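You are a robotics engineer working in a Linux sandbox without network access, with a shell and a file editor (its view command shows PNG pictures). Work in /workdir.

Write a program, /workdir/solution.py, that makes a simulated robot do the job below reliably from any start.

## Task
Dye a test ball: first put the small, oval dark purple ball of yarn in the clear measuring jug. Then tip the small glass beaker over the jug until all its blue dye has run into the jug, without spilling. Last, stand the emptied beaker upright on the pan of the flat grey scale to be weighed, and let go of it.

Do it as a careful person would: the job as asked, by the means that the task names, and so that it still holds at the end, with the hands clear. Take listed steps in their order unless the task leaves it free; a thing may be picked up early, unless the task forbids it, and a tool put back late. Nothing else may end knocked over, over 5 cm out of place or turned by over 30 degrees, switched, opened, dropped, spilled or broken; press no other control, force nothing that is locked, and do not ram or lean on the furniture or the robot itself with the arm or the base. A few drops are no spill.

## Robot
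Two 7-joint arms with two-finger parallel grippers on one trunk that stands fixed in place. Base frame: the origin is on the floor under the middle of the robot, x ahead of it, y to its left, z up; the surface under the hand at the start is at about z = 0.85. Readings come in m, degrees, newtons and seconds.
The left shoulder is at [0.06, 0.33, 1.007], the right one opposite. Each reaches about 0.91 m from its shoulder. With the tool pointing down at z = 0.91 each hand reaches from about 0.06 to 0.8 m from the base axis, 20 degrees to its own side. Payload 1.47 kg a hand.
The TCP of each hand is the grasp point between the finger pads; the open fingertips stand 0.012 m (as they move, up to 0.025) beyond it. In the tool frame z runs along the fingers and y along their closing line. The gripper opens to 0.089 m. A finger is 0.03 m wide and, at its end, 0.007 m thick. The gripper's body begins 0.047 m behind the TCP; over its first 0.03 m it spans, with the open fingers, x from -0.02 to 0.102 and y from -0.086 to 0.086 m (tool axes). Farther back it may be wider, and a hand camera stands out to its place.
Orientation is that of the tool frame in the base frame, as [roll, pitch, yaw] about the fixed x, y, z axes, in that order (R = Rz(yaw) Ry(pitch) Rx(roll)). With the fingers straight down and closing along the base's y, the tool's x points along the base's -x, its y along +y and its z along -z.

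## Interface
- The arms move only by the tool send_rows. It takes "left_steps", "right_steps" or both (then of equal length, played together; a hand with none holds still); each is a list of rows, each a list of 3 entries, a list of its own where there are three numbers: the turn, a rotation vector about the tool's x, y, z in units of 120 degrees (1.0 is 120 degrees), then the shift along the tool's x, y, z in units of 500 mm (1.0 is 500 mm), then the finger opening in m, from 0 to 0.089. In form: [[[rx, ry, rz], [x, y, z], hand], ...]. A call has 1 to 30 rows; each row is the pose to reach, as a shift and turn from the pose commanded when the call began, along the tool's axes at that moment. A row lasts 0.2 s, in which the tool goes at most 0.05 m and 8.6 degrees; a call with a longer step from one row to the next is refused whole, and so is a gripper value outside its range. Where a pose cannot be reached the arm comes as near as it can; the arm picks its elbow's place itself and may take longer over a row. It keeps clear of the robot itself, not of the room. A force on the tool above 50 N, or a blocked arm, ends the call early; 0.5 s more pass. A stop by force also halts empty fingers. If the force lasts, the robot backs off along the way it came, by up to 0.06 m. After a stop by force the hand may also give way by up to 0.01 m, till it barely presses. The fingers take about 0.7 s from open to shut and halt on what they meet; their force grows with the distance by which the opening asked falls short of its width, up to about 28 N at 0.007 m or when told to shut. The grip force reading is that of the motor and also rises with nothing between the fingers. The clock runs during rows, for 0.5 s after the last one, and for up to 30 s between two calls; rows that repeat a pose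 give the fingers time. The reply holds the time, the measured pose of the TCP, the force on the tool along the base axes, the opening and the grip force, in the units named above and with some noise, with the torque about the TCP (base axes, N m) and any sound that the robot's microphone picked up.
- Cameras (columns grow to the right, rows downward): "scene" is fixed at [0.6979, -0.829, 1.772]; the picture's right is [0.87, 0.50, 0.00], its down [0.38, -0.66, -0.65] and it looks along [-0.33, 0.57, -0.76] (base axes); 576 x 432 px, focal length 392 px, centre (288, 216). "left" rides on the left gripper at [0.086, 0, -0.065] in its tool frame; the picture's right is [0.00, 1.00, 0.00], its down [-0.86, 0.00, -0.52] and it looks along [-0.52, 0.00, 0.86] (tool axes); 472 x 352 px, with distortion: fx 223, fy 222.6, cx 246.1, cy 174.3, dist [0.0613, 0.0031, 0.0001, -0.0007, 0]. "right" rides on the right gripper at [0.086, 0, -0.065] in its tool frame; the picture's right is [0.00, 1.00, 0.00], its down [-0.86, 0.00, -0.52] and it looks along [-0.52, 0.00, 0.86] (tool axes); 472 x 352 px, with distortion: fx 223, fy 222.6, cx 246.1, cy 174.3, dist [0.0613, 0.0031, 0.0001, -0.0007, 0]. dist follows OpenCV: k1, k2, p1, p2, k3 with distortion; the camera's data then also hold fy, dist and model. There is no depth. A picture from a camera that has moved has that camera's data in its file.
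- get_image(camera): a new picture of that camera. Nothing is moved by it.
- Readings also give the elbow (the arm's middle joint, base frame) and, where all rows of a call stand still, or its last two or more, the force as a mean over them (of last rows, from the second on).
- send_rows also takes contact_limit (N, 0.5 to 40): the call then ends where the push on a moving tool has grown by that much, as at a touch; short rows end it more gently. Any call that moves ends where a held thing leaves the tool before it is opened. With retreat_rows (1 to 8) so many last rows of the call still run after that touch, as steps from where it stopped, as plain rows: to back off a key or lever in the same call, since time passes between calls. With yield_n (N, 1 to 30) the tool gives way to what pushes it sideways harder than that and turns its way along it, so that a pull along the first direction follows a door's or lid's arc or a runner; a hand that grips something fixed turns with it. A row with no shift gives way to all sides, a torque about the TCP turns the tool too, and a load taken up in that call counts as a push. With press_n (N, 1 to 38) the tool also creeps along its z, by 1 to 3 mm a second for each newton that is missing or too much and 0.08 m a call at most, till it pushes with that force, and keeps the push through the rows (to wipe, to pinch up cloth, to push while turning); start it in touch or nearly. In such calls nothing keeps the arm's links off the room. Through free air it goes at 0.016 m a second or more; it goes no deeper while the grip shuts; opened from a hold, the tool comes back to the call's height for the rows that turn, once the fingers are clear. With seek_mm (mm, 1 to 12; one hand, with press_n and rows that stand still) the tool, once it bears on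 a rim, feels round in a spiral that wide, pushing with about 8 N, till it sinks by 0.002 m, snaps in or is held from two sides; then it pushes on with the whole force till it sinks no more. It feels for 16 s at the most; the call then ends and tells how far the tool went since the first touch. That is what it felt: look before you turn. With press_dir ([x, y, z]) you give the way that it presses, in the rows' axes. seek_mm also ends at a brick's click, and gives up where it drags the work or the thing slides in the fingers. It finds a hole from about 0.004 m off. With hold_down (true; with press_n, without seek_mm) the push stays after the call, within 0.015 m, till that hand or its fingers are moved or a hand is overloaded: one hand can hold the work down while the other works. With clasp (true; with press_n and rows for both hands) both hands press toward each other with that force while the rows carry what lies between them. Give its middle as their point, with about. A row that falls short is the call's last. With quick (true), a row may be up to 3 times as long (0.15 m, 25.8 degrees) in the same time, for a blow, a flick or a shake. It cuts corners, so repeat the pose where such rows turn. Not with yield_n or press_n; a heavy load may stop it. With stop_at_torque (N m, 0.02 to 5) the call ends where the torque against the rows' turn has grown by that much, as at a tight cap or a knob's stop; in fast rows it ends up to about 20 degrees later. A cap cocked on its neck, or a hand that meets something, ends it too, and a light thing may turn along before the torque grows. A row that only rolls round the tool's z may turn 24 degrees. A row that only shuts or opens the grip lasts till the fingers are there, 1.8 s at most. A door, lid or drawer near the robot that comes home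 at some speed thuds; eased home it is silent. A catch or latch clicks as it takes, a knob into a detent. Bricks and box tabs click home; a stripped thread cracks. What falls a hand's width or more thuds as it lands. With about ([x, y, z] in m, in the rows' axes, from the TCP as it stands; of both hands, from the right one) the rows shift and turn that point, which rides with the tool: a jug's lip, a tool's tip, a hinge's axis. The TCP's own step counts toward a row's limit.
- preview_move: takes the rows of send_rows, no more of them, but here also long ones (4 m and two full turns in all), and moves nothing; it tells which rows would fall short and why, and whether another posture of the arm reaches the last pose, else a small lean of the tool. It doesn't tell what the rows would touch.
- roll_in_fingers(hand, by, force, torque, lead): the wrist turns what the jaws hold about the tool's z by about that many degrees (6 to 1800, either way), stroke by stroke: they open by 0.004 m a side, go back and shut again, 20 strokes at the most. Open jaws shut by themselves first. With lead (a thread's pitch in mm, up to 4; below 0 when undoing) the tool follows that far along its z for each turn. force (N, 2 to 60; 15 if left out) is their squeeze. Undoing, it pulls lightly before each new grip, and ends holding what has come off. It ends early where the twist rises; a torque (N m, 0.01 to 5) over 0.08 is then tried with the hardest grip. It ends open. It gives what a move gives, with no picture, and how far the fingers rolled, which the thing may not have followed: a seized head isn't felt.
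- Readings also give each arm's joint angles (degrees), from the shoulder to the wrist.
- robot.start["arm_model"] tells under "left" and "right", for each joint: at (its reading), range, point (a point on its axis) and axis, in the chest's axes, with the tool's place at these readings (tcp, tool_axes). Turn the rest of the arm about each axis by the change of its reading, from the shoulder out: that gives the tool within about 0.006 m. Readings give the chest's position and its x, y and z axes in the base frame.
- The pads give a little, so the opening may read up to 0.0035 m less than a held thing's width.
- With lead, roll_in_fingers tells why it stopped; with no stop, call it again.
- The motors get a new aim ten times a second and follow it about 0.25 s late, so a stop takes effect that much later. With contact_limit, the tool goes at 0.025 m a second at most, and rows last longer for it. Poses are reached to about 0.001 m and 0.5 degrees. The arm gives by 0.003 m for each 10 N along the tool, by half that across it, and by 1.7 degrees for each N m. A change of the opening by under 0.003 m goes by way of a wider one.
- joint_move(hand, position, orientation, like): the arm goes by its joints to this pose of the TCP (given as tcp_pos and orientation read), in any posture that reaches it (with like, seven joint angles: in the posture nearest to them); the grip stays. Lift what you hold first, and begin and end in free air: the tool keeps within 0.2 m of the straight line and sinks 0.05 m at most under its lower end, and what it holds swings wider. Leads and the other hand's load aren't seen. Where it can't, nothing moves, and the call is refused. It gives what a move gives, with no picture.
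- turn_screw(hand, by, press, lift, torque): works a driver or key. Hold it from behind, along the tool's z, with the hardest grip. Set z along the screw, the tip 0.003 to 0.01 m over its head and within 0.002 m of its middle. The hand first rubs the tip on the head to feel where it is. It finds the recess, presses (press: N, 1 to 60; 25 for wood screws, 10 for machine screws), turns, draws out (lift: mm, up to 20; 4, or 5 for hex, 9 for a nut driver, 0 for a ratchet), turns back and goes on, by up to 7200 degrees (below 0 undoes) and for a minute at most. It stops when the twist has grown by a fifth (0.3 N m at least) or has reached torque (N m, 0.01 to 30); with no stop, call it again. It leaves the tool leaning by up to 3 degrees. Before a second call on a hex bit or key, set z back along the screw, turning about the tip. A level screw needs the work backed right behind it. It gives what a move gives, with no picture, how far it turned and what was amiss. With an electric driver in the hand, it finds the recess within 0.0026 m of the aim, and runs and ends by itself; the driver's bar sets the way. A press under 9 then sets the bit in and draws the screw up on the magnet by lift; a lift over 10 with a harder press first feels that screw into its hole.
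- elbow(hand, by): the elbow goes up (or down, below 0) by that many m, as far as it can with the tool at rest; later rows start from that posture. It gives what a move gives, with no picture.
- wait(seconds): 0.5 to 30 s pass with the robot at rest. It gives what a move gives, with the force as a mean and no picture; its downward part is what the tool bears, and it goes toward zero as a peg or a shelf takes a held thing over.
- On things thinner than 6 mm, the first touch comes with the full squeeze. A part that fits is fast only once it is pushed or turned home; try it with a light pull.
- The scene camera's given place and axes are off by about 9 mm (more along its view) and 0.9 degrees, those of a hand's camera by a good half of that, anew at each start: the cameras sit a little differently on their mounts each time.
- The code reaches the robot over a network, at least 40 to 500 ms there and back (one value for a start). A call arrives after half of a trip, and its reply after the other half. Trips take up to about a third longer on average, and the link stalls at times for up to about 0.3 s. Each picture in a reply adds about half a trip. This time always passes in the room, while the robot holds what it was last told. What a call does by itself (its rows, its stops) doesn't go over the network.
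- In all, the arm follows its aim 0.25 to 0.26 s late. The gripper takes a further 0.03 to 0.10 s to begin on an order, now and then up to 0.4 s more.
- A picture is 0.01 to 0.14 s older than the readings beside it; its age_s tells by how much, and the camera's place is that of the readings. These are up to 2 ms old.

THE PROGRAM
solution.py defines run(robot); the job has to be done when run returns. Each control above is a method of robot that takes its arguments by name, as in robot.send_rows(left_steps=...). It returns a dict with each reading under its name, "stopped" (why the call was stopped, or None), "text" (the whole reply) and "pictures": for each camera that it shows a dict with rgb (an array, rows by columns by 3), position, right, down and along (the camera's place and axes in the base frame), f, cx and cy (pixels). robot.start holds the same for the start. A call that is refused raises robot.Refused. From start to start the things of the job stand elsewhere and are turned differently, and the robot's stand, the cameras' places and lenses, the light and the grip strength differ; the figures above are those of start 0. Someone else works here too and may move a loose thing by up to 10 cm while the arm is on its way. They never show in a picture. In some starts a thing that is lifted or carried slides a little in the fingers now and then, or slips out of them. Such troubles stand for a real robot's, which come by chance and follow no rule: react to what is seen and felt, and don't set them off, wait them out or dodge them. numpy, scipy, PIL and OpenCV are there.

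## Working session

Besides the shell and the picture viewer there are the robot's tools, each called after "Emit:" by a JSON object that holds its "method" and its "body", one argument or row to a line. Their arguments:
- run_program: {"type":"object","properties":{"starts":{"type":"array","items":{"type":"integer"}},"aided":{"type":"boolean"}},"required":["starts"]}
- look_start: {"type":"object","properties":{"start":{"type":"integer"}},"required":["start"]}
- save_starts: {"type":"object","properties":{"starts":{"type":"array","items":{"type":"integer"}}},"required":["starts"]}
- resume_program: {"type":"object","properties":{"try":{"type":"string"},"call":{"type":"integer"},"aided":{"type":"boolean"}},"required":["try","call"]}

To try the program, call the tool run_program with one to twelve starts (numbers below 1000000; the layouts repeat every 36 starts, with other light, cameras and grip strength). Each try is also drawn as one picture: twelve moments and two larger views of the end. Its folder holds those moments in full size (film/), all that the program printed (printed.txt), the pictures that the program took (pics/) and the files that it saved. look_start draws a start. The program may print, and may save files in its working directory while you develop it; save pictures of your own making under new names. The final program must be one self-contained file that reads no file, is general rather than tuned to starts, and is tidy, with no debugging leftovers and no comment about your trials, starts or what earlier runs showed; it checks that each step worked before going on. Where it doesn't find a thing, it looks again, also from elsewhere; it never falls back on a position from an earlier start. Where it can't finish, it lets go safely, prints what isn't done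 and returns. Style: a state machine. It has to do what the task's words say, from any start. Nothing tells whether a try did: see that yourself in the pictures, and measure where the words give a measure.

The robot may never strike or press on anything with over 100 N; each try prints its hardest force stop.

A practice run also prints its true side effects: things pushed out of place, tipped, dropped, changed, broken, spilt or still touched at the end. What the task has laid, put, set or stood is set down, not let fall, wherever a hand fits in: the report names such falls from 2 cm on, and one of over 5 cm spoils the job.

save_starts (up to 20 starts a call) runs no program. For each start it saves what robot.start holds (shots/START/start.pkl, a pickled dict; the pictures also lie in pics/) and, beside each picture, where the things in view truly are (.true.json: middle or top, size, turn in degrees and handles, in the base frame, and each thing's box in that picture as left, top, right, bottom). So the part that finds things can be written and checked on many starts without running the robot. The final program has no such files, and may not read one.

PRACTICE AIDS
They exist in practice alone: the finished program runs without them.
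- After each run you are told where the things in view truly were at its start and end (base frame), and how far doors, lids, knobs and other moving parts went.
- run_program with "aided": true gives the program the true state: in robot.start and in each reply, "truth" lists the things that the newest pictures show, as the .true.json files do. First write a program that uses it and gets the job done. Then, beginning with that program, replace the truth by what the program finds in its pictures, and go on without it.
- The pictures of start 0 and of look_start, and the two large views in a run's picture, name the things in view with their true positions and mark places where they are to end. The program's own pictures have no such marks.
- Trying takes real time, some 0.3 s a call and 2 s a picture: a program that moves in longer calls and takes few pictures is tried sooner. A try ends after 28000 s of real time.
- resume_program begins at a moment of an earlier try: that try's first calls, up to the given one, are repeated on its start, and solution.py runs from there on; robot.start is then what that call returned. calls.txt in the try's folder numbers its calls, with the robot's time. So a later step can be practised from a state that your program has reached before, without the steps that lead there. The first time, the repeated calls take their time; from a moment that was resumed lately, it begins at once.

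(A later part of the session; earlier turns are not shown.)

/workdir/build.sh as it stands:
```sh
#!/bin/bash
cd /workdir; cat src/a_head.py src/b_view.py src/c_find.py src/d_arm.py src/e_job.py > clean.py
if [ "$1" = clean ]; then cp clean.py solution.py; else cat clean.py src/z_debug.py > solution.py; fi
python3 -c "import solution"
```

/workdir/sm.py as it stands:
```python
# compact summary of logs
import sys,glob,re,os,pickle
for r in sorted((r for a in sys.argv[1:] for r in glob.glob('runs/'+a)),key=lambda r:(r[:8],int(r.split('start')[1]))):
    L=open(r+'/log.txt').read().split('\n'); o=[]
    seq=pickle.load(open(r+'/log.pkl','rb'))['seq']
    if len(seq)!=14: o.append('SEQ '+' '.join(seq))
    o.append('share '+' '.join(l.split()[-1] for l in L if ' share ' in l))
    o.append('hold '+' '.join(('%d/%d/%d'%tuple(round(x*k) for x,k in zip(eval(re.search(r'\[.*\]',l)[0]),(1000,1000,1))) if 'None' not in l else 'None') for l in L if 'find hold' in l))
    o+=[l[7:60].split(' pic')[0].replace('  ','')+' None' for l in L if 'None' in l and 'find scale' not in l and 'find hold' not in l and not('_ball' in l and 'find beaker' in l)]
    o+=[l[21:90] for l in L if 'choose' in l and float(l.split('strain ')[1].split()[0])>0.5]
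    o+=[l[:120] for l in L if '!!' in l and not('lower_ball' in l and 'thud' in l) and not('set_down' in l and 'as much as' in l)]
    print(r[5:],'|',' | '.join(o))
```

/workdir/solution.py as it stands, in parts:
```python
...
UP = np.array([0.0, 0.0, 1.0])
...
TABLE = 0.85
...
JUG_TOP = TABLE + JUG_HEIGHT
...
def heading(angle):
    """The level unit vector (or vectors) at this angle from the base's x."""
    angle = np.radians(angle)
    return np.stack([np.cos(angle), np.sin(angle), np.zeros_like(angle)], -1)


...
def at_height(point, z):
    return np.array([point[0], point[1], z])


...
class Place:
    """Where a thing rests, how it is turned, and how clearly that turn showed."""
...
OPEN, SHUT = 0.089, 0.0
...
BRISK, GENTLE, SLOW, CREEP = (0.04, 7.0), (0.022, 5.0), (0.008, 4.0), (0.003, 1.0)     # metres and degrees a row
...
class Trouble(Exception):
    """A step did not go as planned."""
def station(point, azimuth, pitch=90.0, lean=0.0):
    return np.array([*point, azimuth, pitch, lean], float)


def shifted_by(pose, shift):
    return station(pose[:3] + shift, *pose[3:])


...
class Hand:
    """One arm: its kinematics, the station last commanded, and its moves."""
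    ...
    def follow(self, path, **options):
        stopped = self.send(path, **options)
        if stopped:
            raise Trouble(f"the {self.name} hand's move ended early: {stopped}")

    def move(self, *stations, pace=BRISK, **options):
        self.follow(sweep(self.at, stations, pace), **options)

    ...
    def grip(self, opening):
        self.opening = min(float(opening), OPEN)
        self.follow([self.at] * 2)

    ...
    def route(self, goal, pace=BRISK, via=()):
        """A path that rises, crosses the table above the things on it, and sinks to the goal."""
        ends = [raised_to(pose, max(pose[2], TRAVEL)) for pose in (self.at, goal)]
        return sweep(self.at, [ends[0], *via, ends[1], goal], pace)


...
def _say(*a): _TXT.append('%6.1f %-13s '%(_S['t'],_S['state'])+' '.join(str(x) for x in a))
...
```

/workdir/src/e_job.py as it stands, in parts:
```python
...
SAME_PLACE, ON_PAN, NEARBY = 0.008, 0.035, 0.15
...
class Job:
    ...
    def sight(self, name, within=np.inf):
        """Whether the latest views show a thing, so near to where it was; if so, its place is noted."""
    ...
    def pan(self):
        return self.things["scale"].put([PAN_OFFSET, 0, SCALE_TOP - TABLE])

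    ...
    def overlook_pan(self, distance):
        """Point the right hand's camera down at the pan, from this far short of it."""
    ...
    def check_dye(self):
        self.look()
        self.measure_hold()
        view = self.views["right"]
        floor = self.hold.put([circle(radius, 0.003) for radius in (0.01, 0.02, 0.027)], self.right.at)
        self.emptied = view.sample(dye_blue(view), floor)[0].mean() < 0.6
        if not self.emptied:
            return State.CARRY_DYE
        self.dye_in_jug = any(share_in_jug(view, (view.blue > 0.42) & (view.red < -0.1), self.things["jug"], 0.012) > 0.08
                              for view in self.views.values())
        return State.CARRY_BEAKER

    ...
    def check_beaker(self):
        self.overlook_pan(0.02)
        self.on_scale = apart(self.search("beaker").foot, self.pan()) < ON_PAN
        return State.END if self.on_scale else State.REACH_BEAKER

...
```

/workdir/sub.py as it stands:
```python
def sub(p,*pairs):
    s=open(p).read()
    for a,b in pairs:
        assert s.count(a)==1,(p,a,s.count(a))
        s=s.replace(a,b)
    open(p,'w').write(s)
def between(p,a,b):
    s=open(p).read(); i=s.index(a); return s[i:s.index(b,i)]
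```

```bash
cd /workdir && python3 - <<'E'
from sub import *
sub('src/e_job.py',("floor)[0].mean() < 0.6","floor)[0].mean() < 0.3"),
('''        self.overlook_pan(0.02)
''','''        self.overlook_pan(0.02)
        self.sight("scale", NEARBY)
'''))
E
cat > src/z_inject.py <<'E'

_DONE=set()
def _once(k):
    if k in _DONE or k not in _INJ: return False
    _DONE.add(k); _say('!! inject',k); return True
_rise=Hand.rise
def _r(h,*a,**k):
    j=_S['job']
    if _S['state']=='grasp_ball' and h.opening==SHUT:
        if _once('drop_ball'):
            h.move(shifted_by(h.at,0.05*UP)); h.grip(0.06); h.grip(SHUT); raise Trouble('inj')
        if _once('ball_by_jug'):
            _rise(h); jug=j.things['jug']; d=max((heading(jug.yaw+a) for a in(90,-90,150,-150)),key=lambda d:d[1])
            h.follow(h.route(station(at_height(jug.foot+0.095*d,JUG_TOP+0.0),h.at[3]))); h.grip(0.05); h.grip(SHUT); raise Trouble('inj')
    return _rise(h,*a,**k)
Hand.rise=_r
_grip=Hand.grip
def _g(h,o):
    if h.name=='right' and o==SHUT and _once('high_grip'): h.move(shifted_by(h.at,0.036*UP),pace=SLOW)
    return _grip(h,o)
Hand.grip=_g
_search=Job.search
def _s(j,name):
    p=_search(j,name)
    if name=='jug' and _S['state'] in('carry_ball','carry_dye') and _once('jug_'+_S['state']): p=j.things[name]=Place(p.foot+[0.04,-0.06,0],p.yaw)
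    return p
Job.search=_s
_bo=Job.bring_over
def _b(j,spot):
    if _S['state']=='carry_beaker' and _once('scale'):
        p=j.things['scale']; j.things['scale']=Place(p.foot+[-0.04,0.07,0],p.yaw); spot=j.pan()
    return _bo(j,spot)
Job.bring_over=_b
_sb=Job.stand_beaker
def _t(j,spot):
    if _S['state']=='set_down':
        if _once('off_pan'): spot=spot+[0,0.045,0]; j.right.move(shifted_by(j.right.at,[0,0.045,0]))
        elif _once('on_table'): spot=at_height(spot+[-0.05,0.14,0],TABLE); j.right.move(shifted_by(j.right.at,[-0.05,0.14,0]))
    return _sb(j,spot)
Job.stand_beaker=_t
E
./build.sh; cat src/z_inject.py >> solution.py; echo "_INJ={'drop_ball','ball_by_jug','high_grip','jug_carry_ball','jug_carry_dye','scale','off_pan','on_table'}" >> solution.py
```

```text
(no output)
```

Emit:
{"method": "run_program", "body": {
  "starts": [27,5,12,21],
  "aided": true
}}

```text
start 27: the program ran to its end; ended at 114 s after 90 calls; force stops 0; side effects: none; picture: runs/016_start27/film.png
truly, at the start (base frame, m): damson yarn ball middle [0.433, 0.23, 0.869], turned -90.0 degrees; measuring jug middle [0.477, 0.042, 0.922], turned 95.0 degrees; dye beaker middle [0.441, -0.146, 0.897], turned 69.0 degrees; yarn scale pan top [0.658, -0.449, 0.868], turned -86.0 degrees
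truly, at the end (base frame, m): damson yarn ball middle [0.583, 0.073, 0.869], turned 72.0 degrees; measuring jug middle [0.477, 0.042, 0.922], turned 95.0 degrees; dye beaker middle [0.441, -0.146, 0.897], turned 69.0 degrees; navy yarn ball middle [0.606, -0.024, 0.873], turned -173.0 degrees; silver marl yarn cop middle [0.737, -0.018, 0.919], turned 83.0 degrees; shaggy cream yarn cop middle [0.736, 0.052, 0.901], turned 66.0 degrees; denim heather yarn cop middle [0.705, -0.065, 0.875], turned -70.0 degrees; cornflower blue yarn cop middle [0.781, 0.128, 0.882], turned -87.0 degrees; walnut yarn ball middle [0.82, 0.036, 0.869], turned -147.0 degrees; black and white yarn ball middle [0.801, -0.088, 0.88], turned 111.0 degrees; charcoal marl yarn cop middle [0.806, -0.11, 0.925], turned 80.0 degrees; maroon yarn cop middle [0.699, 0.277, 0.873], turned -6.0 degrees; red marl yarn cop middle [0.842, 0.166, 0.914], turned -112.0 degrees; tan marl yarn cop middle [0.829, 0.232, 0.916], turned -106.0 degrees; ribbed paper tube middle [0.918, 0.044, 0.903], turned 65.0 degrees; moss yarn ball middle [0.844, -0.156, 0.879], turned -172.0 degrees
truly, parts that move: yarn scale tare button slides from 0 (shut) to 2 (open) mm: -0 at the start, -0 to -0 on the way, -0 at the end
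grasp_ball: inj
grasp_ball: inj
reach_ball: no clear way to the ball
reach_ball: no clear way to the ball
reach_ball: no clear way to the ball
reach_ball: no clear way to the ball
reach_ball: no clear way to the ball
reach_ball: no clear way to the ball
reach_ball: tried 8 times
Not done: the ball in the jug, the dye poured into the jug, the beaker standing on the scale

start 5: the program ran to its end; ended at 647 s after 535 calls; force stops 0; side effects: jug was pushed out of place; picture: runs/016_start5/film.png
truly, at the start (base frame, m): damson yarn ball middle [0.483, 0.28, 0.869], turned -90.0 degrees; measuring jug middle [0.358, 0.147, 0.922], turned 101.0 degrees; dye beaker middle [0.42, -0.356, 0.897], turned 44.0 degrees; yarn scale pan top [0.708, -0.399, 0.868], turned -86.0 degrees
truly, at the end (base frame, m): damson yarn ball middle [0.353, 0.192, 0.882], turned -78.0 degrees; measuring jug middle [0.361, 0.198, 0.922], turned 98.0 degrees; dye beaker middle [0.653, -0.26, 0.897], turned -40.0 degrees; yarn scale pan top [0.708, -0.399, 0.868], turned -86.0 degrees; yarn scale middle [0.69, -0.4, 0.859], turned -86.0 degrees; yarn scale tare button middle [0.608, -0.461, 0.869], slid to -0.0 (shut 0.0, open 0.002); charcoal marl yarn cop middle [0.856, -0.06, 0.925], turned 80.0 degrees; denim heather yarn cop middle [0.755, -0.015, 0.875], turned -70.0 degrees; moss yarn ball middle [0.894, -0.106, 0.879], turned -172.0 degrees; navy yarn ball middle [0.656, 0.026, 0.873], turned -173.0 degrees; silver marl yarn cop middle [0.787, 0.032, 0.919], turned 83.0 degrees; lint roller middle [0.652, -0.549, 0.876], turned 0.0 degrees; lint roller drum middle [0.708, -0.549, 0.876], turned to -0.0 degrees (shut 0.0, open 360.0); black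 and white yarn ball middle [0.851, -0.038, 0.88], turned 111.0 degrees; bottle yarn ball middle [0.987, -0.413, 0.895], turned 30.0 degrees; stapler arm middle [0.811, -0.6, 0.891], turned to -0.0 degrees (shut 0.0, open 9.0)
truly, parts that move: yarn scale tare button slides from 0 (shut) to 2 (open) mm: -0 at the start, -0 to -0 on the way, -0 at the end; lint roller drum turns from 0 (shut) to 360 (open) degrees: -0 at the start, -0 to -0 on the way, -0 at the end; stapler arm turns from 0 (shut) to 9 (open) degrees: -0 at the start, -0 to -0 on the way, -0 at the end
grasp_ball: inj
grasp_ball: inj
reach_beaker: tried 8 times
Not done: the beaker standing on the scale

start 12: the program ran to its end; ended at 234 s after 139 calls; force stops 0; side effects: none; picture: runs/016_start12/film.png
truly, at the start (base frame, m): damson yarn ball middle [0.483, 0.28, 0.869], turned -90.0 degrees; measuring jug middle [0.384, 0.041, 0.922], turned 55.0 degrees; dye beaker middle [0.598, -0.158, 0.897], turned -164.0 degrees; yarn scale pan top [0.708, -0.399, 0.868], turned -86.0 degrees
truly, at the end (base frame, m): damson yarn ball middle [0.307, 0.077, 0.87], turned -92.0 degrees; measuring jug middle [0.384, 0.041, 0.922], turned 55.0 degrees; dye beaker middle [0.598, -0.158, 0.897], turned -164.0 degrees; yarn scale pan top [0.708, -0.399, 0.868], turned -86.0 degrees; navy yarn ball middle [0.656, 0.026, 0.873], turned -173.0 degrees; yarn scale tare button middle [0.608, -0.461, 0.869], slid to -0.0 (shut 0.0, open 0.002)
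truly, parts that move: yarn scale tare button slides from 0 (shut) to 2 (open) mm: -0 at the start, -0 to -0 on the way, -0 at the end
grasp_ball: inj
grasp_ball: inj
reach_ball: tried 8 times
Not done: the ball in the jug, the dye poured into the jug, the beaker standing on the scale

start 21: the program ran to its end; ended at 112 s after 90 calls; force stops 0; side effects: none; picture: runs/016_start21/film.png
truly, at the start (base frame, m): damson yarn ball middle [0.384, 0.28, 0.869], turned -90.0 degrees; measuring jug middle [0.365, 0.061, 0.922], turned 13.0 degrees; dye beaker middle [0.261, -0.232, 0.897], turned 136.0 degrees; yarn scale pan top [0.608, -0.399, 0.868], turned -86.0 degrees
truly, at the end (base frame, m): damson yarn ball middle [0.324, 0.123, 0.87], turned -90.0 degrees; measuring jug middle [0.366, 0.057, 0.922], turned 15.0 degrees; dye beaker middle [0.261, -0.232, 0.897], turned 136.0 degrees; yarn scale pan top [0.608, -0.399, 0.868], turned -86.0 degrees; navy yarn ball middle [0.556, 0.026, 0.873], turned -173.0 degrees; silver marl yarn cop middle [0.687, 0.032, 0.919], turned 83.0 degrees; shaggy cream yarn cop middle [0.686, 0.102, 0.901], turned 66.0 degrees; maroon yarn cop middle [0.649, 0.327, 0.873], turned -6.0 degrees; denim heather yarn cop middle [0.655, -0.015, 0.875], turned -70.0 degrees
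truly, parts that move: yarn scale tare button slides from 0 (shut) to 2 (open) mm: -0 at the start, -0 to -0 on the way, -0 at the end
grasp_ball: inj
grasp_ball: inj
reach_ball: no clear way to the ball
reach_ball: no clear way to the ball
reach_ball: no clear way to the ball
reach_ball: no clear way to the ball
reach_ball: no clear way to the ball
reach_ball: no clear way to the ball
reach_ball: tried 8 times
Not done: the ball in the jug, the dye poured into the jug, the beaker standing on the scale
```

```bash
cd /workdir && python3 sm.py '016_*' | sed 's/ \+/ /g' | cut -c1-1500
```

```text
016_start5 | SEQ survey reach_ball grasp_ball recover reach_ball grasp_ball reach_ball grasp_ball recover reach_ball grasp_ball carry_ball carry_ball lower_ball check_ball reach_beaker grasp_beaker carry_dye put_back reach_beaker grasp_beaker carry_dye carry_dye pour check_dye carry_beaker set_down carry_beaker set_down check_beaker reach_beaker grasp_beaker carry_beaker set_down check_beaker reach_beaker grasp_beaker reach_beaker grasp_beaker reach_beaker grasp_beaker reach_beaker grasp_beaker reach_beaker grasp_beaker give_up | share 0.42 0.39 | hold 14/106/-7 5/70/0 4/70/1 6/71/0 4/69/1 5/72/0 6/70/-2 4/70/0 4/70/0 9/72/-1 6/72/-3 | grasp_beakerfind empty None | reach_beakerfind empty None | reach_beakerfind empty None | reach_beakerfind empty None | reach_beakerfind empty None | reach_beakerfind empty None | reach_beakerfind empty None | grasp_beakerfind empty None | reach_beakerfind empty None | reach_beakerfind empty None | reach_beakerfind empty None | reach_beakerfind empty None | reach_beakerfind empty None | reach_beakerfind empty None | grasp_beakerfind empty None | reach_beakerfind empty None | reach_beakerfind empty None | reach_beakerfind empty None | reach_beakerfind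 empty None | reach_beakerfind empty None | reach_beakerfind empty None | grasp_beakerfind empty None | reach_beakerfind empty None | reach_beakerfind empty None | reach_beakerfind empty None | reach_beakerfind empty None | reach_beakerfind empty None | reach_beakerfind empty None | grasp_beakerfind
016_start12 | SEQ survey reach_ball grasp_ball recover reach_ball grasp_ball recover check_ball reach_ball reach_ball reach_ball reach_ball reach_ball reach_ball give_up | share 0.00 | hold | recover find ball None | reach_ballfind ball None | reach_ballfind ball None | reach_ballfind ball None | reach_ballfind ball None | reach_ballfind ball None | reach_ballfind ball None | reach_ballfind ball None | reach_ballfind ball None | reach_ballfind ball None | reach_ballfind ball None | reach_ballfind ball None | reach_ballfind ball None | choose to the ball [-28.44, 55.0] strain 2.48 1.7s | choose to the ball [-27.83, 55.0] strain 2.54 1.7s | choose to the ball [-28.16, 55.0] strain 3.16 1.7s | choose to the ball [-29.04, 55.0] strain 2.83 1.6s | choose to the ball [-28.24, 55.0] strain 3.05 1.6s | choose to the ball [-27.69, 55.0] strain 3.03 1.7s | 43.1 grasp_ball !! inject drop_ball | 74.1 grasp_ball !! inject ball_by_jug | 98.4 reach_ball !! preview left hand would fall short: row 18 (row 18: the arm would meet the robot's body; short b | 122.4 reach_ball !! preview left hand would fall short: row 18 (row 18: the arm would meet the robot's body; short b | 146.6 reach_ball !! preview left hand would fall short: row 18 (row 18: the arm would meet the robot's body; short b | 170.6 reach_ball !! preview left hand would fall short: row 17 (row 17: the arm would meet the robot's body; short b | 194.2 reach_ball !! preview left hand would fall short: row 18 (row 18: the arm would me
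016_start21 | SEQ survey reach_ball grasp_ball recover reach_ball grasp_ball recover reach_ball recover reach_ball recover reach_ball recover reach_ball recover reach_ball recover reach_ball recover give_up | share | hold | 39.8 grasp_ball !! inject drop_ball | 65.7 grasp_ball !! inject ball_by_jug | 72.8 grasp_ball !! heard: thud
016_start27 | SEQ survey reach_ball grasp_ball recover reach_ball grasp_ball recover reach_ball recover reach_ball recover reach_ball recover reach_ball recover reach_ball recover reach_ball recover give_up | share | hold | choose to the ball [168.43, 90.0] strain 0.53 0.1s | 40.4 grasp_ball !! inject drop_ball | 67.5 grasp_ball !! inject ball_by_jug | 75.0 grasp_ball !! heard: thud
```

```bash
cd /workdir && grep -B14 -A2 "moved measuring" runs/016_start5/log.txt | cut -c1-150 | head -40; echo; grep "find empty\|to the beaker" runs/016_start5/log.txt | sed -n '3,24p' | cut -c1-110; grep -A12 "check_ball    share" runs/016_start12/log.txt | cut -c1-130
```

```text
  41.5 grasp_ball    left 2 [0.4843, 0.281, 0.9355] [-2, -6, 8, 129, 1, 57, 5] F [-0.8, -0.2, 0.3] w 0.0601 0.0
  42.9 grasp_ball    left 2 [0.4843, 0.281, 0.9355] [-2, -6, 8, 129, 1, 57, 5] F [-0.2, 0.5, -0.7] w 0.0 21.3
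  45.4 recover       left 10 [0.4838, 0.2811, 1.1044] [-1, -10, 7, 105, 1, 85, 5] F [0.8, -1.6, 0.1] w 0.0 21.6
  47.0 recover       left 2 [0.4835, 0.281, 1.1047] [-1, -10, 7, 105, 1, 85, 5] F [0.1, -0.2, 0.1] w 0.0889 0.0
  47.0 recover       find ball pic 17 ([0.4829, 0.2786, 0.85], -180, 0.0) 0.0s
  47.0 reach_ball    find jug pic 17 ([0.362, 0.133, 0.85], 100, 0.45) 1.2s
  47.0 reach_ball    find ball pic 17 ([0.4829, 0.2786, 0.85], -180, 0.0) 0.0s
  47.0 reach_ball    choose to watch the jug [75.0, 0.34] strain 0.00 0.0s
  47.0 reach_ball    choose to the ball [179.83, 70.0] strain 0.00 0.0s
  51.0 reach_ball    left 9 [0.4832, 0.2779, 1.0447] [-1, 7, 7, 94, 1, 99, 6] F [0.0, 0.5, 0.9] w 0.076 0.0
  51.0 reach_ball    find ball pic 20 ([0.4828, 0.2787, 0.85], -180, 0.0) 0.1s
  51.0 reach_ball    find jug pic 20 ([0.3615, 0.134, 0.85], 100, 0.06) 1.2s
  51.0 reach_ball    find beaker pic 20 ([0.421, -0.354, 0.85], 42, 0.0) 0.0s
  57.1 grasp_ball    left 5 [0.4828, 0.2787, 0.9449] [-1, 9, 7, 108, 1, 83, 6] F [0.3, 0.9, 0.7] w 0.076 0.0
  57.1 grasp_ball    TRUE moved measuring jug [0.346, 0.243, 0.922] 100.0 0
  57.1 grasp_ball    find ball pic 23 ([0.4839, 0.2789, 0.85], -180, 0.0) 0.0s
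  57.1 grasp_ball    find jug pic 23 ([0.35, 0.225, 0.85], 262, 0.25) 1.2s
--
  76.8 grasp_ball    left 4 [0.4837, 0.279, 0.8849] [0, 13, 7, 113, 0, 74, 6] F [-0.8, 0.3, -0.6] w 0.076 0.0
  76.8 grasp_ball    find ball pic 35 ([0.4855, 0.2793, 0.85], -181, 0.0) 0.0s
  76.8 grasp_ball    find jug pic 35 ([0.347, 0.229, 0.85], 102, 0.18) 1.2s
  76.8 grasp_ball    find beaker pic 35 ([0.421, -0.354, 0.85], 42, 0.0) 0.0s
  79.6 grasp_ball    left 2 [0.4838, 0.2789, 0.8851] [0, 13, 7, 113, 0, 74, 6] F [-0.1, 0.1, 0.6] w 0.0246 28.3
  79.6 grasp_ball    !! inject ball_by_jug
  82.5 grasp_ball    left 12 [0.484, 0.2792, 1.1054] [0, 9, 7, 82, 1, 110, 6] F [0.7, -0.2, -0.2] w 0.0246 28.5
  85.5 grasp_ball    left 12 [0.3113, 0.3171, 0.9954] [-2, -46, 4, 150, 3, 76, -1] F [-0.1, -0.3, -0.1] w 0.0246 27.8
  86.8 grasp_ball    left 2 [0.3112, 0.3171, 0.9953] [-2, -46, 4, 150, 3, 76, -1] F [0.5, 1.3, 0.5] w 0.0504 0.1
  86.8 grasp_ball    !! heard: thud
  88.2 grasp_ball    left 2 [0.3112, 0.3171, 0.9953] [-2, -46, 4, 150, 3, 76, -1] F [0.4, -0.2, 0.0] w 0.0 21.4
  90.1 recover       left 7 [0.3115, 0.3172, 1.1049] [-3, -43, 3, 130, 2, 93, 0] F [0.1, 0.2, -0.6] w 0.0 21.6
  91.7 recover       left 2 [0.3115, 0.3172, 1.1047] [-3, -43, 3, 130, 2, 93, 0] F [-0.3, 0.6, -0.9] w 0.0885 0.1
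  91.7 recover       TRUE moved damson yarn ball [0.325, 0.316, 0.869] -91.0 90
  91.7 recover       TRUE moved measuring jug [0.36, 0.199, 0.922] 97.0 0
  91.7 recover       find ball pic 38 ([0.3252, 0.3167, 0.85], 179, 0.0) 0.0s
  91.7 reach_ball    find jug pic 38 ([0.3615, 0.185, 0.85], 98, 0.57) 1.0s

 311.5 check_beaker  find empty pic 128 ([0.7049, -0.3562, 0.868], 0, 0.0) 0.4s
 311.5 reach_beaker  find empty pic 131 ([0.7049, -0.3562, 0.868], 0, 0.0) 0.4s
 311.5 reach_beaker  choose to the beaker [67.66, 65.0] strain 0.01 0.0s
 316.2 reach_beaker  find empty pic 134 ([0.7044, -0.3567, 0.868], 0, 0.0) 0.4s
 320.3 grasp_beaker  find empty pic 137 ([0.7054, -0.3557, 0.868], 0, 0.0) 0.4s
 324.5 grasp_beaker  find empty pic 140 ([0.7044, -0.3572, 0.868], 0, 0.0) 0.4s
 324.5 grasp_beaker  find empty pic 140 ([0.7049, -0.3577, 0.868], 0, 0.0) 0.4s
 331.4 grasp_beaker  find empty pic 143 ([0.7059, -0.3552, 0.868], 0, 0.0) 0.4s
 335.6 grasp_beaker  find empty pic 146 ([0.7049, -0.3582, 0.868], 0, 0.0) 0.4s
 369.1 check_beaker  find empty pic 158 ([0.6565, -0.2591, 0.85], 0, 0.0) 0.4s
 369.1 reach_beaker  find empty pic 161 ([0.6565, -0.2591, 0.85], 0, 0.0) 0.4s
 369.1 reach_beaker  choose to the beaker [31.77, 65.0] strain 0.51 0.3s
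 373.7 reach_beaker  find empty pic 164 ([0.656, -0.2601, 0.85], 0, 0.0) 0.4s
 378.4 grasp_beaker  find empty pic 167 ([0.656, -0.2596, 0.85], 0, 0.0) 0.4s
 383.2 grasp_beaker  find empty pic 170 ([0.6575, -0.2586, 0.85], 0, 0.0) 0.4s
 383.2 grasp_beaker  find empty pic 170 ([0.6575, -0.2586, 0.85], 0, 0.0) 0.4s
 390.2 grasp_beaker  find empty pic 173 ([0.6575, -0.2581, 0.85], 0, 0.0) 0.4s
 394.5 grasp_beaker  find empty pic 176 None 0.4s
 399.1 reach_beaker  find empty pic 179 None 0.5s
 404.7 reach_beaker  find empty pic 182 None 0.4s
 411.2 reach_beaker  find empty pic 185 None 0.4s
 414.4 reach_beaker  find empty pic 188 None 0.4s
  92.8 check_ball    share 0.00
  92.8 reach_ball    find jug pic 32 ([0.377, 0.0295, 0.85], 56, 0.53) 1.0s
  92.8 reach_ball    find ball pic 32 None 0.0s
  98.4 reach_ball    left 9 [0.3517, 0.1414, 1.2606] [19, -30, 13, 100, -3, 92, 31] F [0.3, -0.4, -0.5] w 0.0889 0.1
  98.4 reach_ball    find ball pic 35 ([0.3057, 0.0776, 0.85], -178, 0.0) 0.0s
  98.4 reach_ball    choose to watch the jug [75.0, 0.34] strain 0.00 0.0s
  98.4 reach_ball    !! preview left hand would fall short: row 18 (row 18: the arm would meet the robot's body; short by 0.025 m 
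  98.4 reach_ball    choose to the ball [-28.44, 55.0] strain 2.48 1.7s
 107.5 reach_ball    left 25 [0.3161, 0.0919, 1.1391] [54, -30, 2, 121, -21, 84, -104] F [1.3, 0.7, 0.6] w 0.076 0.0
 110.6 reach_ball    left 12 [0.3047, 0.0767, 1.0426] [65, -51, -10, 156, -33, 47, -135] F [0.1, 0.0, -0.2] w 0.076 0.1
 110.6 reach_ball    find ball pic 38 None 0.0s
 110.6 reach_ball    find jug pic 38 ([0.377, 0.0275, 0.85], 56, 0.33) 0.9s
 110.6 reach_ball    find beaker pic 38 ([0.596, -0.1552, 0.85], 77, 0.0) 0.1s
```

```bash
cd /workdir; ls; wc -l src/*; cat build.sh; cat src/a_head.py src/b_view.py
```

```text
build.sh
cam.py
clean.py
ev.py
exp2.py
k1.py
k2.py
kin.py
lg.py
lib0.py
mont.py
pics
runs
shots
show.py
sim.py
sim2.py
sm.py
solution.py
src
start0
sub.py
t1.py
t10.py
t11.py
t12.py
t13.py
t14.py
t15.py
t16.py
t17.py
t18.py
t19.py
t2.py
t20.py
t21.py
t22.py
t23.py
t24.py
t25.py
t3.py
t4.py
t5.py
t6.py
t7.py
t8.py
t9.py
v
z1.py
z2.py
z3.py
z4.py
  112 src/a_head.py
  137 src/b_view.py
  200 src/c_find.py
  274 src/d_arm.py
  499 src/e_job.py
   74 src/z_debug.py
   40 src/z_inject.py
 1336 total
#!/bin/bash
cd /workdir; cat src/a_head.py src/b_view.py src/c_find.py src/d_arm.py src/e_job.py > clean.py
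if [ "$1" = clean ]; then cp clean.py solution.py; else cat clean.py src/z_debug.py > solution.py; fi
python3 -c "import solution"
"""Dye a test ball: ball into the jug, dye into the jug, beaker onto the scale.

The left hand moves the ball and then watches the jug; the right hand moves the
beaker.  Lengths are in metres and angles in degrees, in the base frame.
"""
from collections import Counter
from dataclasses import dataclass
from enum import Enum
from functools import cached_property
from heapq import heappop, heappush
from itertools import combinations

import cv2
import numpy as np
from scipy import ndimage
from scipy.optimize import least_squares
from scipy.spatial.transform import Rotation

HANDS = ("left", "right")
CAMERAS = HANDS + ("scene",)
UP = np.array([0.0, 0.0, 1.0])

# The table, and the part of it that the arms can reach.
TABLE = 0.85
AREA_LOW, AREA_HIGH = np.array([0.10, -0.75]), np.array([0.95, 0.75])
OWN_STAND = 0.27    # nearer than this, the pictures show the robot's stand beside the table

# Sizes of the things.
BALL_RADIUS, BALL_LENGTH = 0.0195, 0.067
JUG_HEIGHT, JUG_RADIUS, JUG_FOOT_RADIUS = 0.145, 0.0595, 0.049
JUG_SPOUT_REACH, JUG_HANDLE_REACH = 0.071, 0.101
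JUG_TOP = TABLE + JUG_HEIGHT
BEAKER_HEIGHT, BEAKER_RADIUS = 0.095, 0.035
DYE_RADIUS, DYE_FLOOR, DYE_LEVEL = 0.0338, 0.001, 0.044
SCALE_LENGTH, SCALE_WIDTH, SCALE_CORNER, SCALE_TOP = 0.22, 0.171, 0.018, TABLE + 0.018
PAN_OFFSET, DISPLAY_OFFSET = 0.018, -0.085


# ---------------------------------------------------------------- geometry

def rotation(vector):
    """The rotation matrix of a rotation vector."""
    return cv2.Rodrigues(np.radians(np.asarray(vector, float)))[0]


def rotation_vector(matrix):
    """The rotation vector of a turn of less than 180 degrees."""
    sine = (matrix - matrix.T)[[2, 0, 1], [1, 2, 0]] / 2
    size = np.linalg.norm(sine)
    return sine * np.degrees(np.arctan2(size, (np.trace(matrix) - 1) / 2)) / max(size, 1e-12)


def heading(angle):
    """The level unit vector (or vectors) at this angle from the base's x."""
    angle = np.radians(angle)
    return np.stack([np.cos(angle), np.sin(angle), np.zeros_like(angle)], -1)


def bearing(vector):
    return np.degrees(np.arctan2(vector[1], vector[0]))


def at_height(point, z):
    return np.array([point[0], point[1], z])


def apart(a, b):
    """The level distance between two points."""
    return np.hypot(a[0] - b[0], a[1] - b[1])


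def circle(radius, z=0.0, count=36):
    return radius * heading(np.arange(count) * 360 / count) + z * UP


def table_grid(cell, z=TABLE):
    """Points over the reachable area; rows run along x and columns along y."""
    x, y = (np.arange(low, high, cell) for low, high in zip(AREA_LOW, AREA_HIGH))
    return np.stack(np.broadcast_arrays(x[:, None], y[None, :], z), -1).astype(np.float32)


def lattice(*axes):
    """Every combination of the given values, one to a row."""
    return np.stack(np.meshgrid(*axes, indexing="ij"), -1).reshape(-1, len(axes))


def climb(score, start, steps):
    """The values near `start` that score best, and their score; `score` rates many rows of values at once."""
    for shrink in (1, 1, 2, 4):
        rows = start + lattice(*[np.unique([-step, 0, step]) / shrink for step in steps])
        scores = score(rows)
        start = rows[scores.argmax()]
    return start, scores.max()


def best_of(score, rows, steps, tries):
    """The best that a climb finds from the few best of many rows, and its score."""
    scores = np.concatenate([score(part) for part in np.array_split(rows, len(rows) // 2000 + 1)])
    return max((climb(score, start, steps) for start in rows[np.argsort(-scores)[:tries]]), key=lambda top: top[1])


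@dataclass
class Place:
    """Where a thing rests, how it is turned, and how clearly that turn showed."""
    foot: np.ndarray
    yaw: float = 0.0
    yaw_clarity: float = 0.0

    def put(self, points):
        """Points given in the thing's own axes, in the base frame."""
        return self.foot + np.asarray(points) @ rotation(self.yaw * UP).T


# ---------------------------------------------------------------- pictures

class Camera:
    """What has been learnt about one camera; all its views share it."""

    def __init__(self):
        self.mount = np.zeros(6)    # its shift and turn from the given pose, in its own axes
        self.wood = None            # the colour in which it shows the table


class View:
    """A picture with its camera's geometry, in log colours relative to the table's wood."""

    def __init__(self, camera, picture):
        self.camera = camera
        self.given_place = np.array(picture["position"], float)
        self.given_axes = np.array([picture["right"], picture["down"], picture["along"]], float).T
        self.focal = np.array([picture["f"], picture.get("fy", picture["f"])])
        self.centre = np.array([picture["cx"], picture["cy"]]) - 0.5
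        self.k1, self.k2 = picture.get("dist", (0, 0))[:2]
        self.rgb = np.asarray(picture["rgb"], np.float32)
        red, green, blue = np.log(self.rgb + 6).transpose(2, 0, 1)
        colour = np.dstack([(red + green + blue) / 3, red - green, blue - green])
        if camera.wood is None:
            samples, seen = self.sample(cv2.blur(colour, (3, 3)), table_grid(0.01))
            warmth = (samples[..., 1] - samples[..., 2])[seen]
            camera.wood = np.median(samples[seen][warmth > np.percentile(warmth, 80) - 0.15], axis=0)
        self.light, self.red, self.blue = cv2.split(cv2.GaussianBlur(colour - camera.wood, (0, 0), 0.9))
        self.bare = (abs(self.red) < 0.07) & (abs(self.blue) < 0.1) & (self.light > -0.9) & (self.light < 0.45)

    @property
    def place(self):
        return self.given_place + self.given_axes @ self.camera.mount[:3]

    @property
    def axes(self):
        return self.given_axes @ rotation(self.camera.mount[3:])

    def stretch(self, flat):
        square = np.minimum((flat ** 2).sum(-1, keepdims=True), 9.0)
        return 1 + self.k1 * square + self.k2 * square ** 2

    def project(self, points):
        local = (points - self.place) @ self.axes
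        flat = local[..., :2] / np.maximum(local[..., 2:], 1e-4)
        return flat * self.stretch(flat) * self.focal + self.centre

    def pixel_size(self, point):
        """How long a pixel is at this point."""
        return max((point - self.place) @ self.axes[:, 2], 0.02) / self.focal[0]

    def locate(self, pixels, z):
        """The points at height z that these pixels show."""
        flat = bent = (np.asarray(pixels, float) - self.centre) / self.focal
        for _ in range(6):
            flat = bent / self.stretch(flat)
        rays = np.concatenate([flat, np.ones_like(flat[..., :1])], -1) @ self.axes.T
        return self.place + rays * (z - self.place[2]) / np.minimum(rays[..., 2:], -1e-3)

    def sample(self, image, points):
        """An image's values at points of the room (a 2-d array of them), and which of them are in the picture."""
        pixels = np.clip(self.project(points), -9, 9999).astype(np.float32)
        seen = ((pixels >= 0) & (pixels <= np.array(image.shape[1::-1]) - 1)).all(-1)
        return cv2.remap(np.asarray(image, np.float32), pixels, None, cv2.INTER_LINEAR), seen

    @cached_property
    def edges(self):
        """The edge at each pixel, as the cosine and sine of twice its angle, shortened where it is faint."""
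        image = cv2.GaussianBlur(np.log(self.rgb + 20), (0, 0), 1.0)
        along = (cv2.Sobel(image, -1, 0, 1) - 1j * cv2.Sobel(image, -1, 1, 0)) / 8
        doubled, power = (along ** 2).mean(-1), (abs(along) ** 2).mean(-1)
        smooth = cv2.GaussianBlur(np.dstack([doubled.real, doubled.imag, power]), (0, 0), 0.6)
        return smooth[..., :2] / (smooth[..., 2:] + 0.02 ** 2)

    def shows(self, lines):
        """For each row of the lines (arrays of rows of points), how well edges run along it, from -1 to 1."""
        agreement = []
        for line in lines:
            pixels = self.project(line)
            steps = np.diff(pixels, axis=1)
            middles = np.clip(pixels[:, 1:] - steps / 2, -9, 9999).astype(np.float32)
            edges = cv2.remap(self.edges, middles, None, cv2.INTER_LINEAR)
            doubled = 2 * np.arctan2(steps[..., 1], steps[..., 0])
            agreement.append(edges[..., 0] * np.cos(doubled) + edges[..., 1] * np.sin(doubled))
        return np.hstack(agreement).mean(1)


def grain(view, cell):
    """The wood's grain as seen from straight above, and where it is clear of other things."""
    grid = table_grid(cell)
    light, seen = view.sample(view.light, grid)
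    wood = ndimage.binary_closing(view.sample(view.bare, grid)[0] > 0.5, iterations=2)
    bare = ndimage.binary_erosion(wood & seen, iterations=2).astype(np.float32)
    shade = cv2.GaussianBlur(light * bare, (0, 0), 5) / (cv2.GaussianBlur(bare, (0, 0), 5) + 1e-3)
    return cv2.GaussianBlur((light - shade) * bare, (0, 0), 1.0), bare


def match_grain(first, second, cell, search, half=14):
    """Pairs of table points at which two grain maps show the same spot."""
    (image_a, bare_a), (image_b, bare_b) = first, second
    rim = half + search
    usable = np.pad(cv2.blur(bare_a * bare_b, (2 * half + 1,) * 2)[rim:-rim, rim:-rim] > 0.9, rim)
    corners = cv2.goodFeaturesToTrack(image_a, 40, 0.02, 12, mask=usable.astype(np.uint8), blockSize=9)
    pairs = []
    for col, row in [] if corners is None else corners[:, 0].astype(int):
        patch = image_a[row - half:row + half + 1, col - half:col + half + 1]
        around = image_b[row - rim:row + rim + 1, col - rim:col + rim + 1]
        fit = cv2.matchTemplate(around, patch, cv2.TM_CCOEFF_NORMED)
        i, j = np.unravel_index(fit.argmax(), fit.shape)
        if fit[i, j] > 0.65 and 0 < i < 2 * search and 0 < j < 2 * search:
            fine = [(a - c) / (2 * (a - 2 * b + c) - 1e-9) for a, b, c in (fit[i - 1:i + 2, j], fit[i, j - 1:j + 2])]
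            pairs.append([(row, col), (row + i - search + fine[0], col + j - search + fine[1])])
    level = np.reshape(pairs, (-1, 2, 2)) * cell + AREA_LOW
    return np.concatenate([level, np.full_like(level[..., :1], TABLE)], -1)


def calibrate(views, cameras, cell=0.002):
    """Set the cameras' mount errors so that all views agree on the table's grain."""
    spread = np.tile([0.005, 0.005, 0.01, 0.6, 0.6, 0.6], len(cameras))

    def misfit(scaled):
        for camera, mount in zip(cameras, (scaled * spread).reshape(-1, 6)):
            camera.mount = mount
        gaps = [(a.locate(in_a, TABLE) - b.locate(in_b, TABLE))[:, :2].ravel() for a, b, in_a, in_b in matches]
        gaps = np.concatenate(gaps) / noise
        return np.concatenate([np.sign(gaps) * np.sqrt(np.log1p(gaps ** 2)), scaled])

    for search, noise in ((50, 0.006), (20, 0.002), (5, 0.001)):
        maps = [grain(view, cell) for view in views]
        matches = []
        for (a, map_a), (b, map_b) in combinations(zip(views, maps), 2):
            pairs = match_grain(map_a, map_b, cell, search)
            matches.append((a, b, a.project(pairs[:, 0]), b.project(pairs[:, 1])))
        result = least_squares(misfit, np.concatenate([camera.mount for camera in cameras]) / spread, max_nfev=40)
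        misfit(result.x)
```

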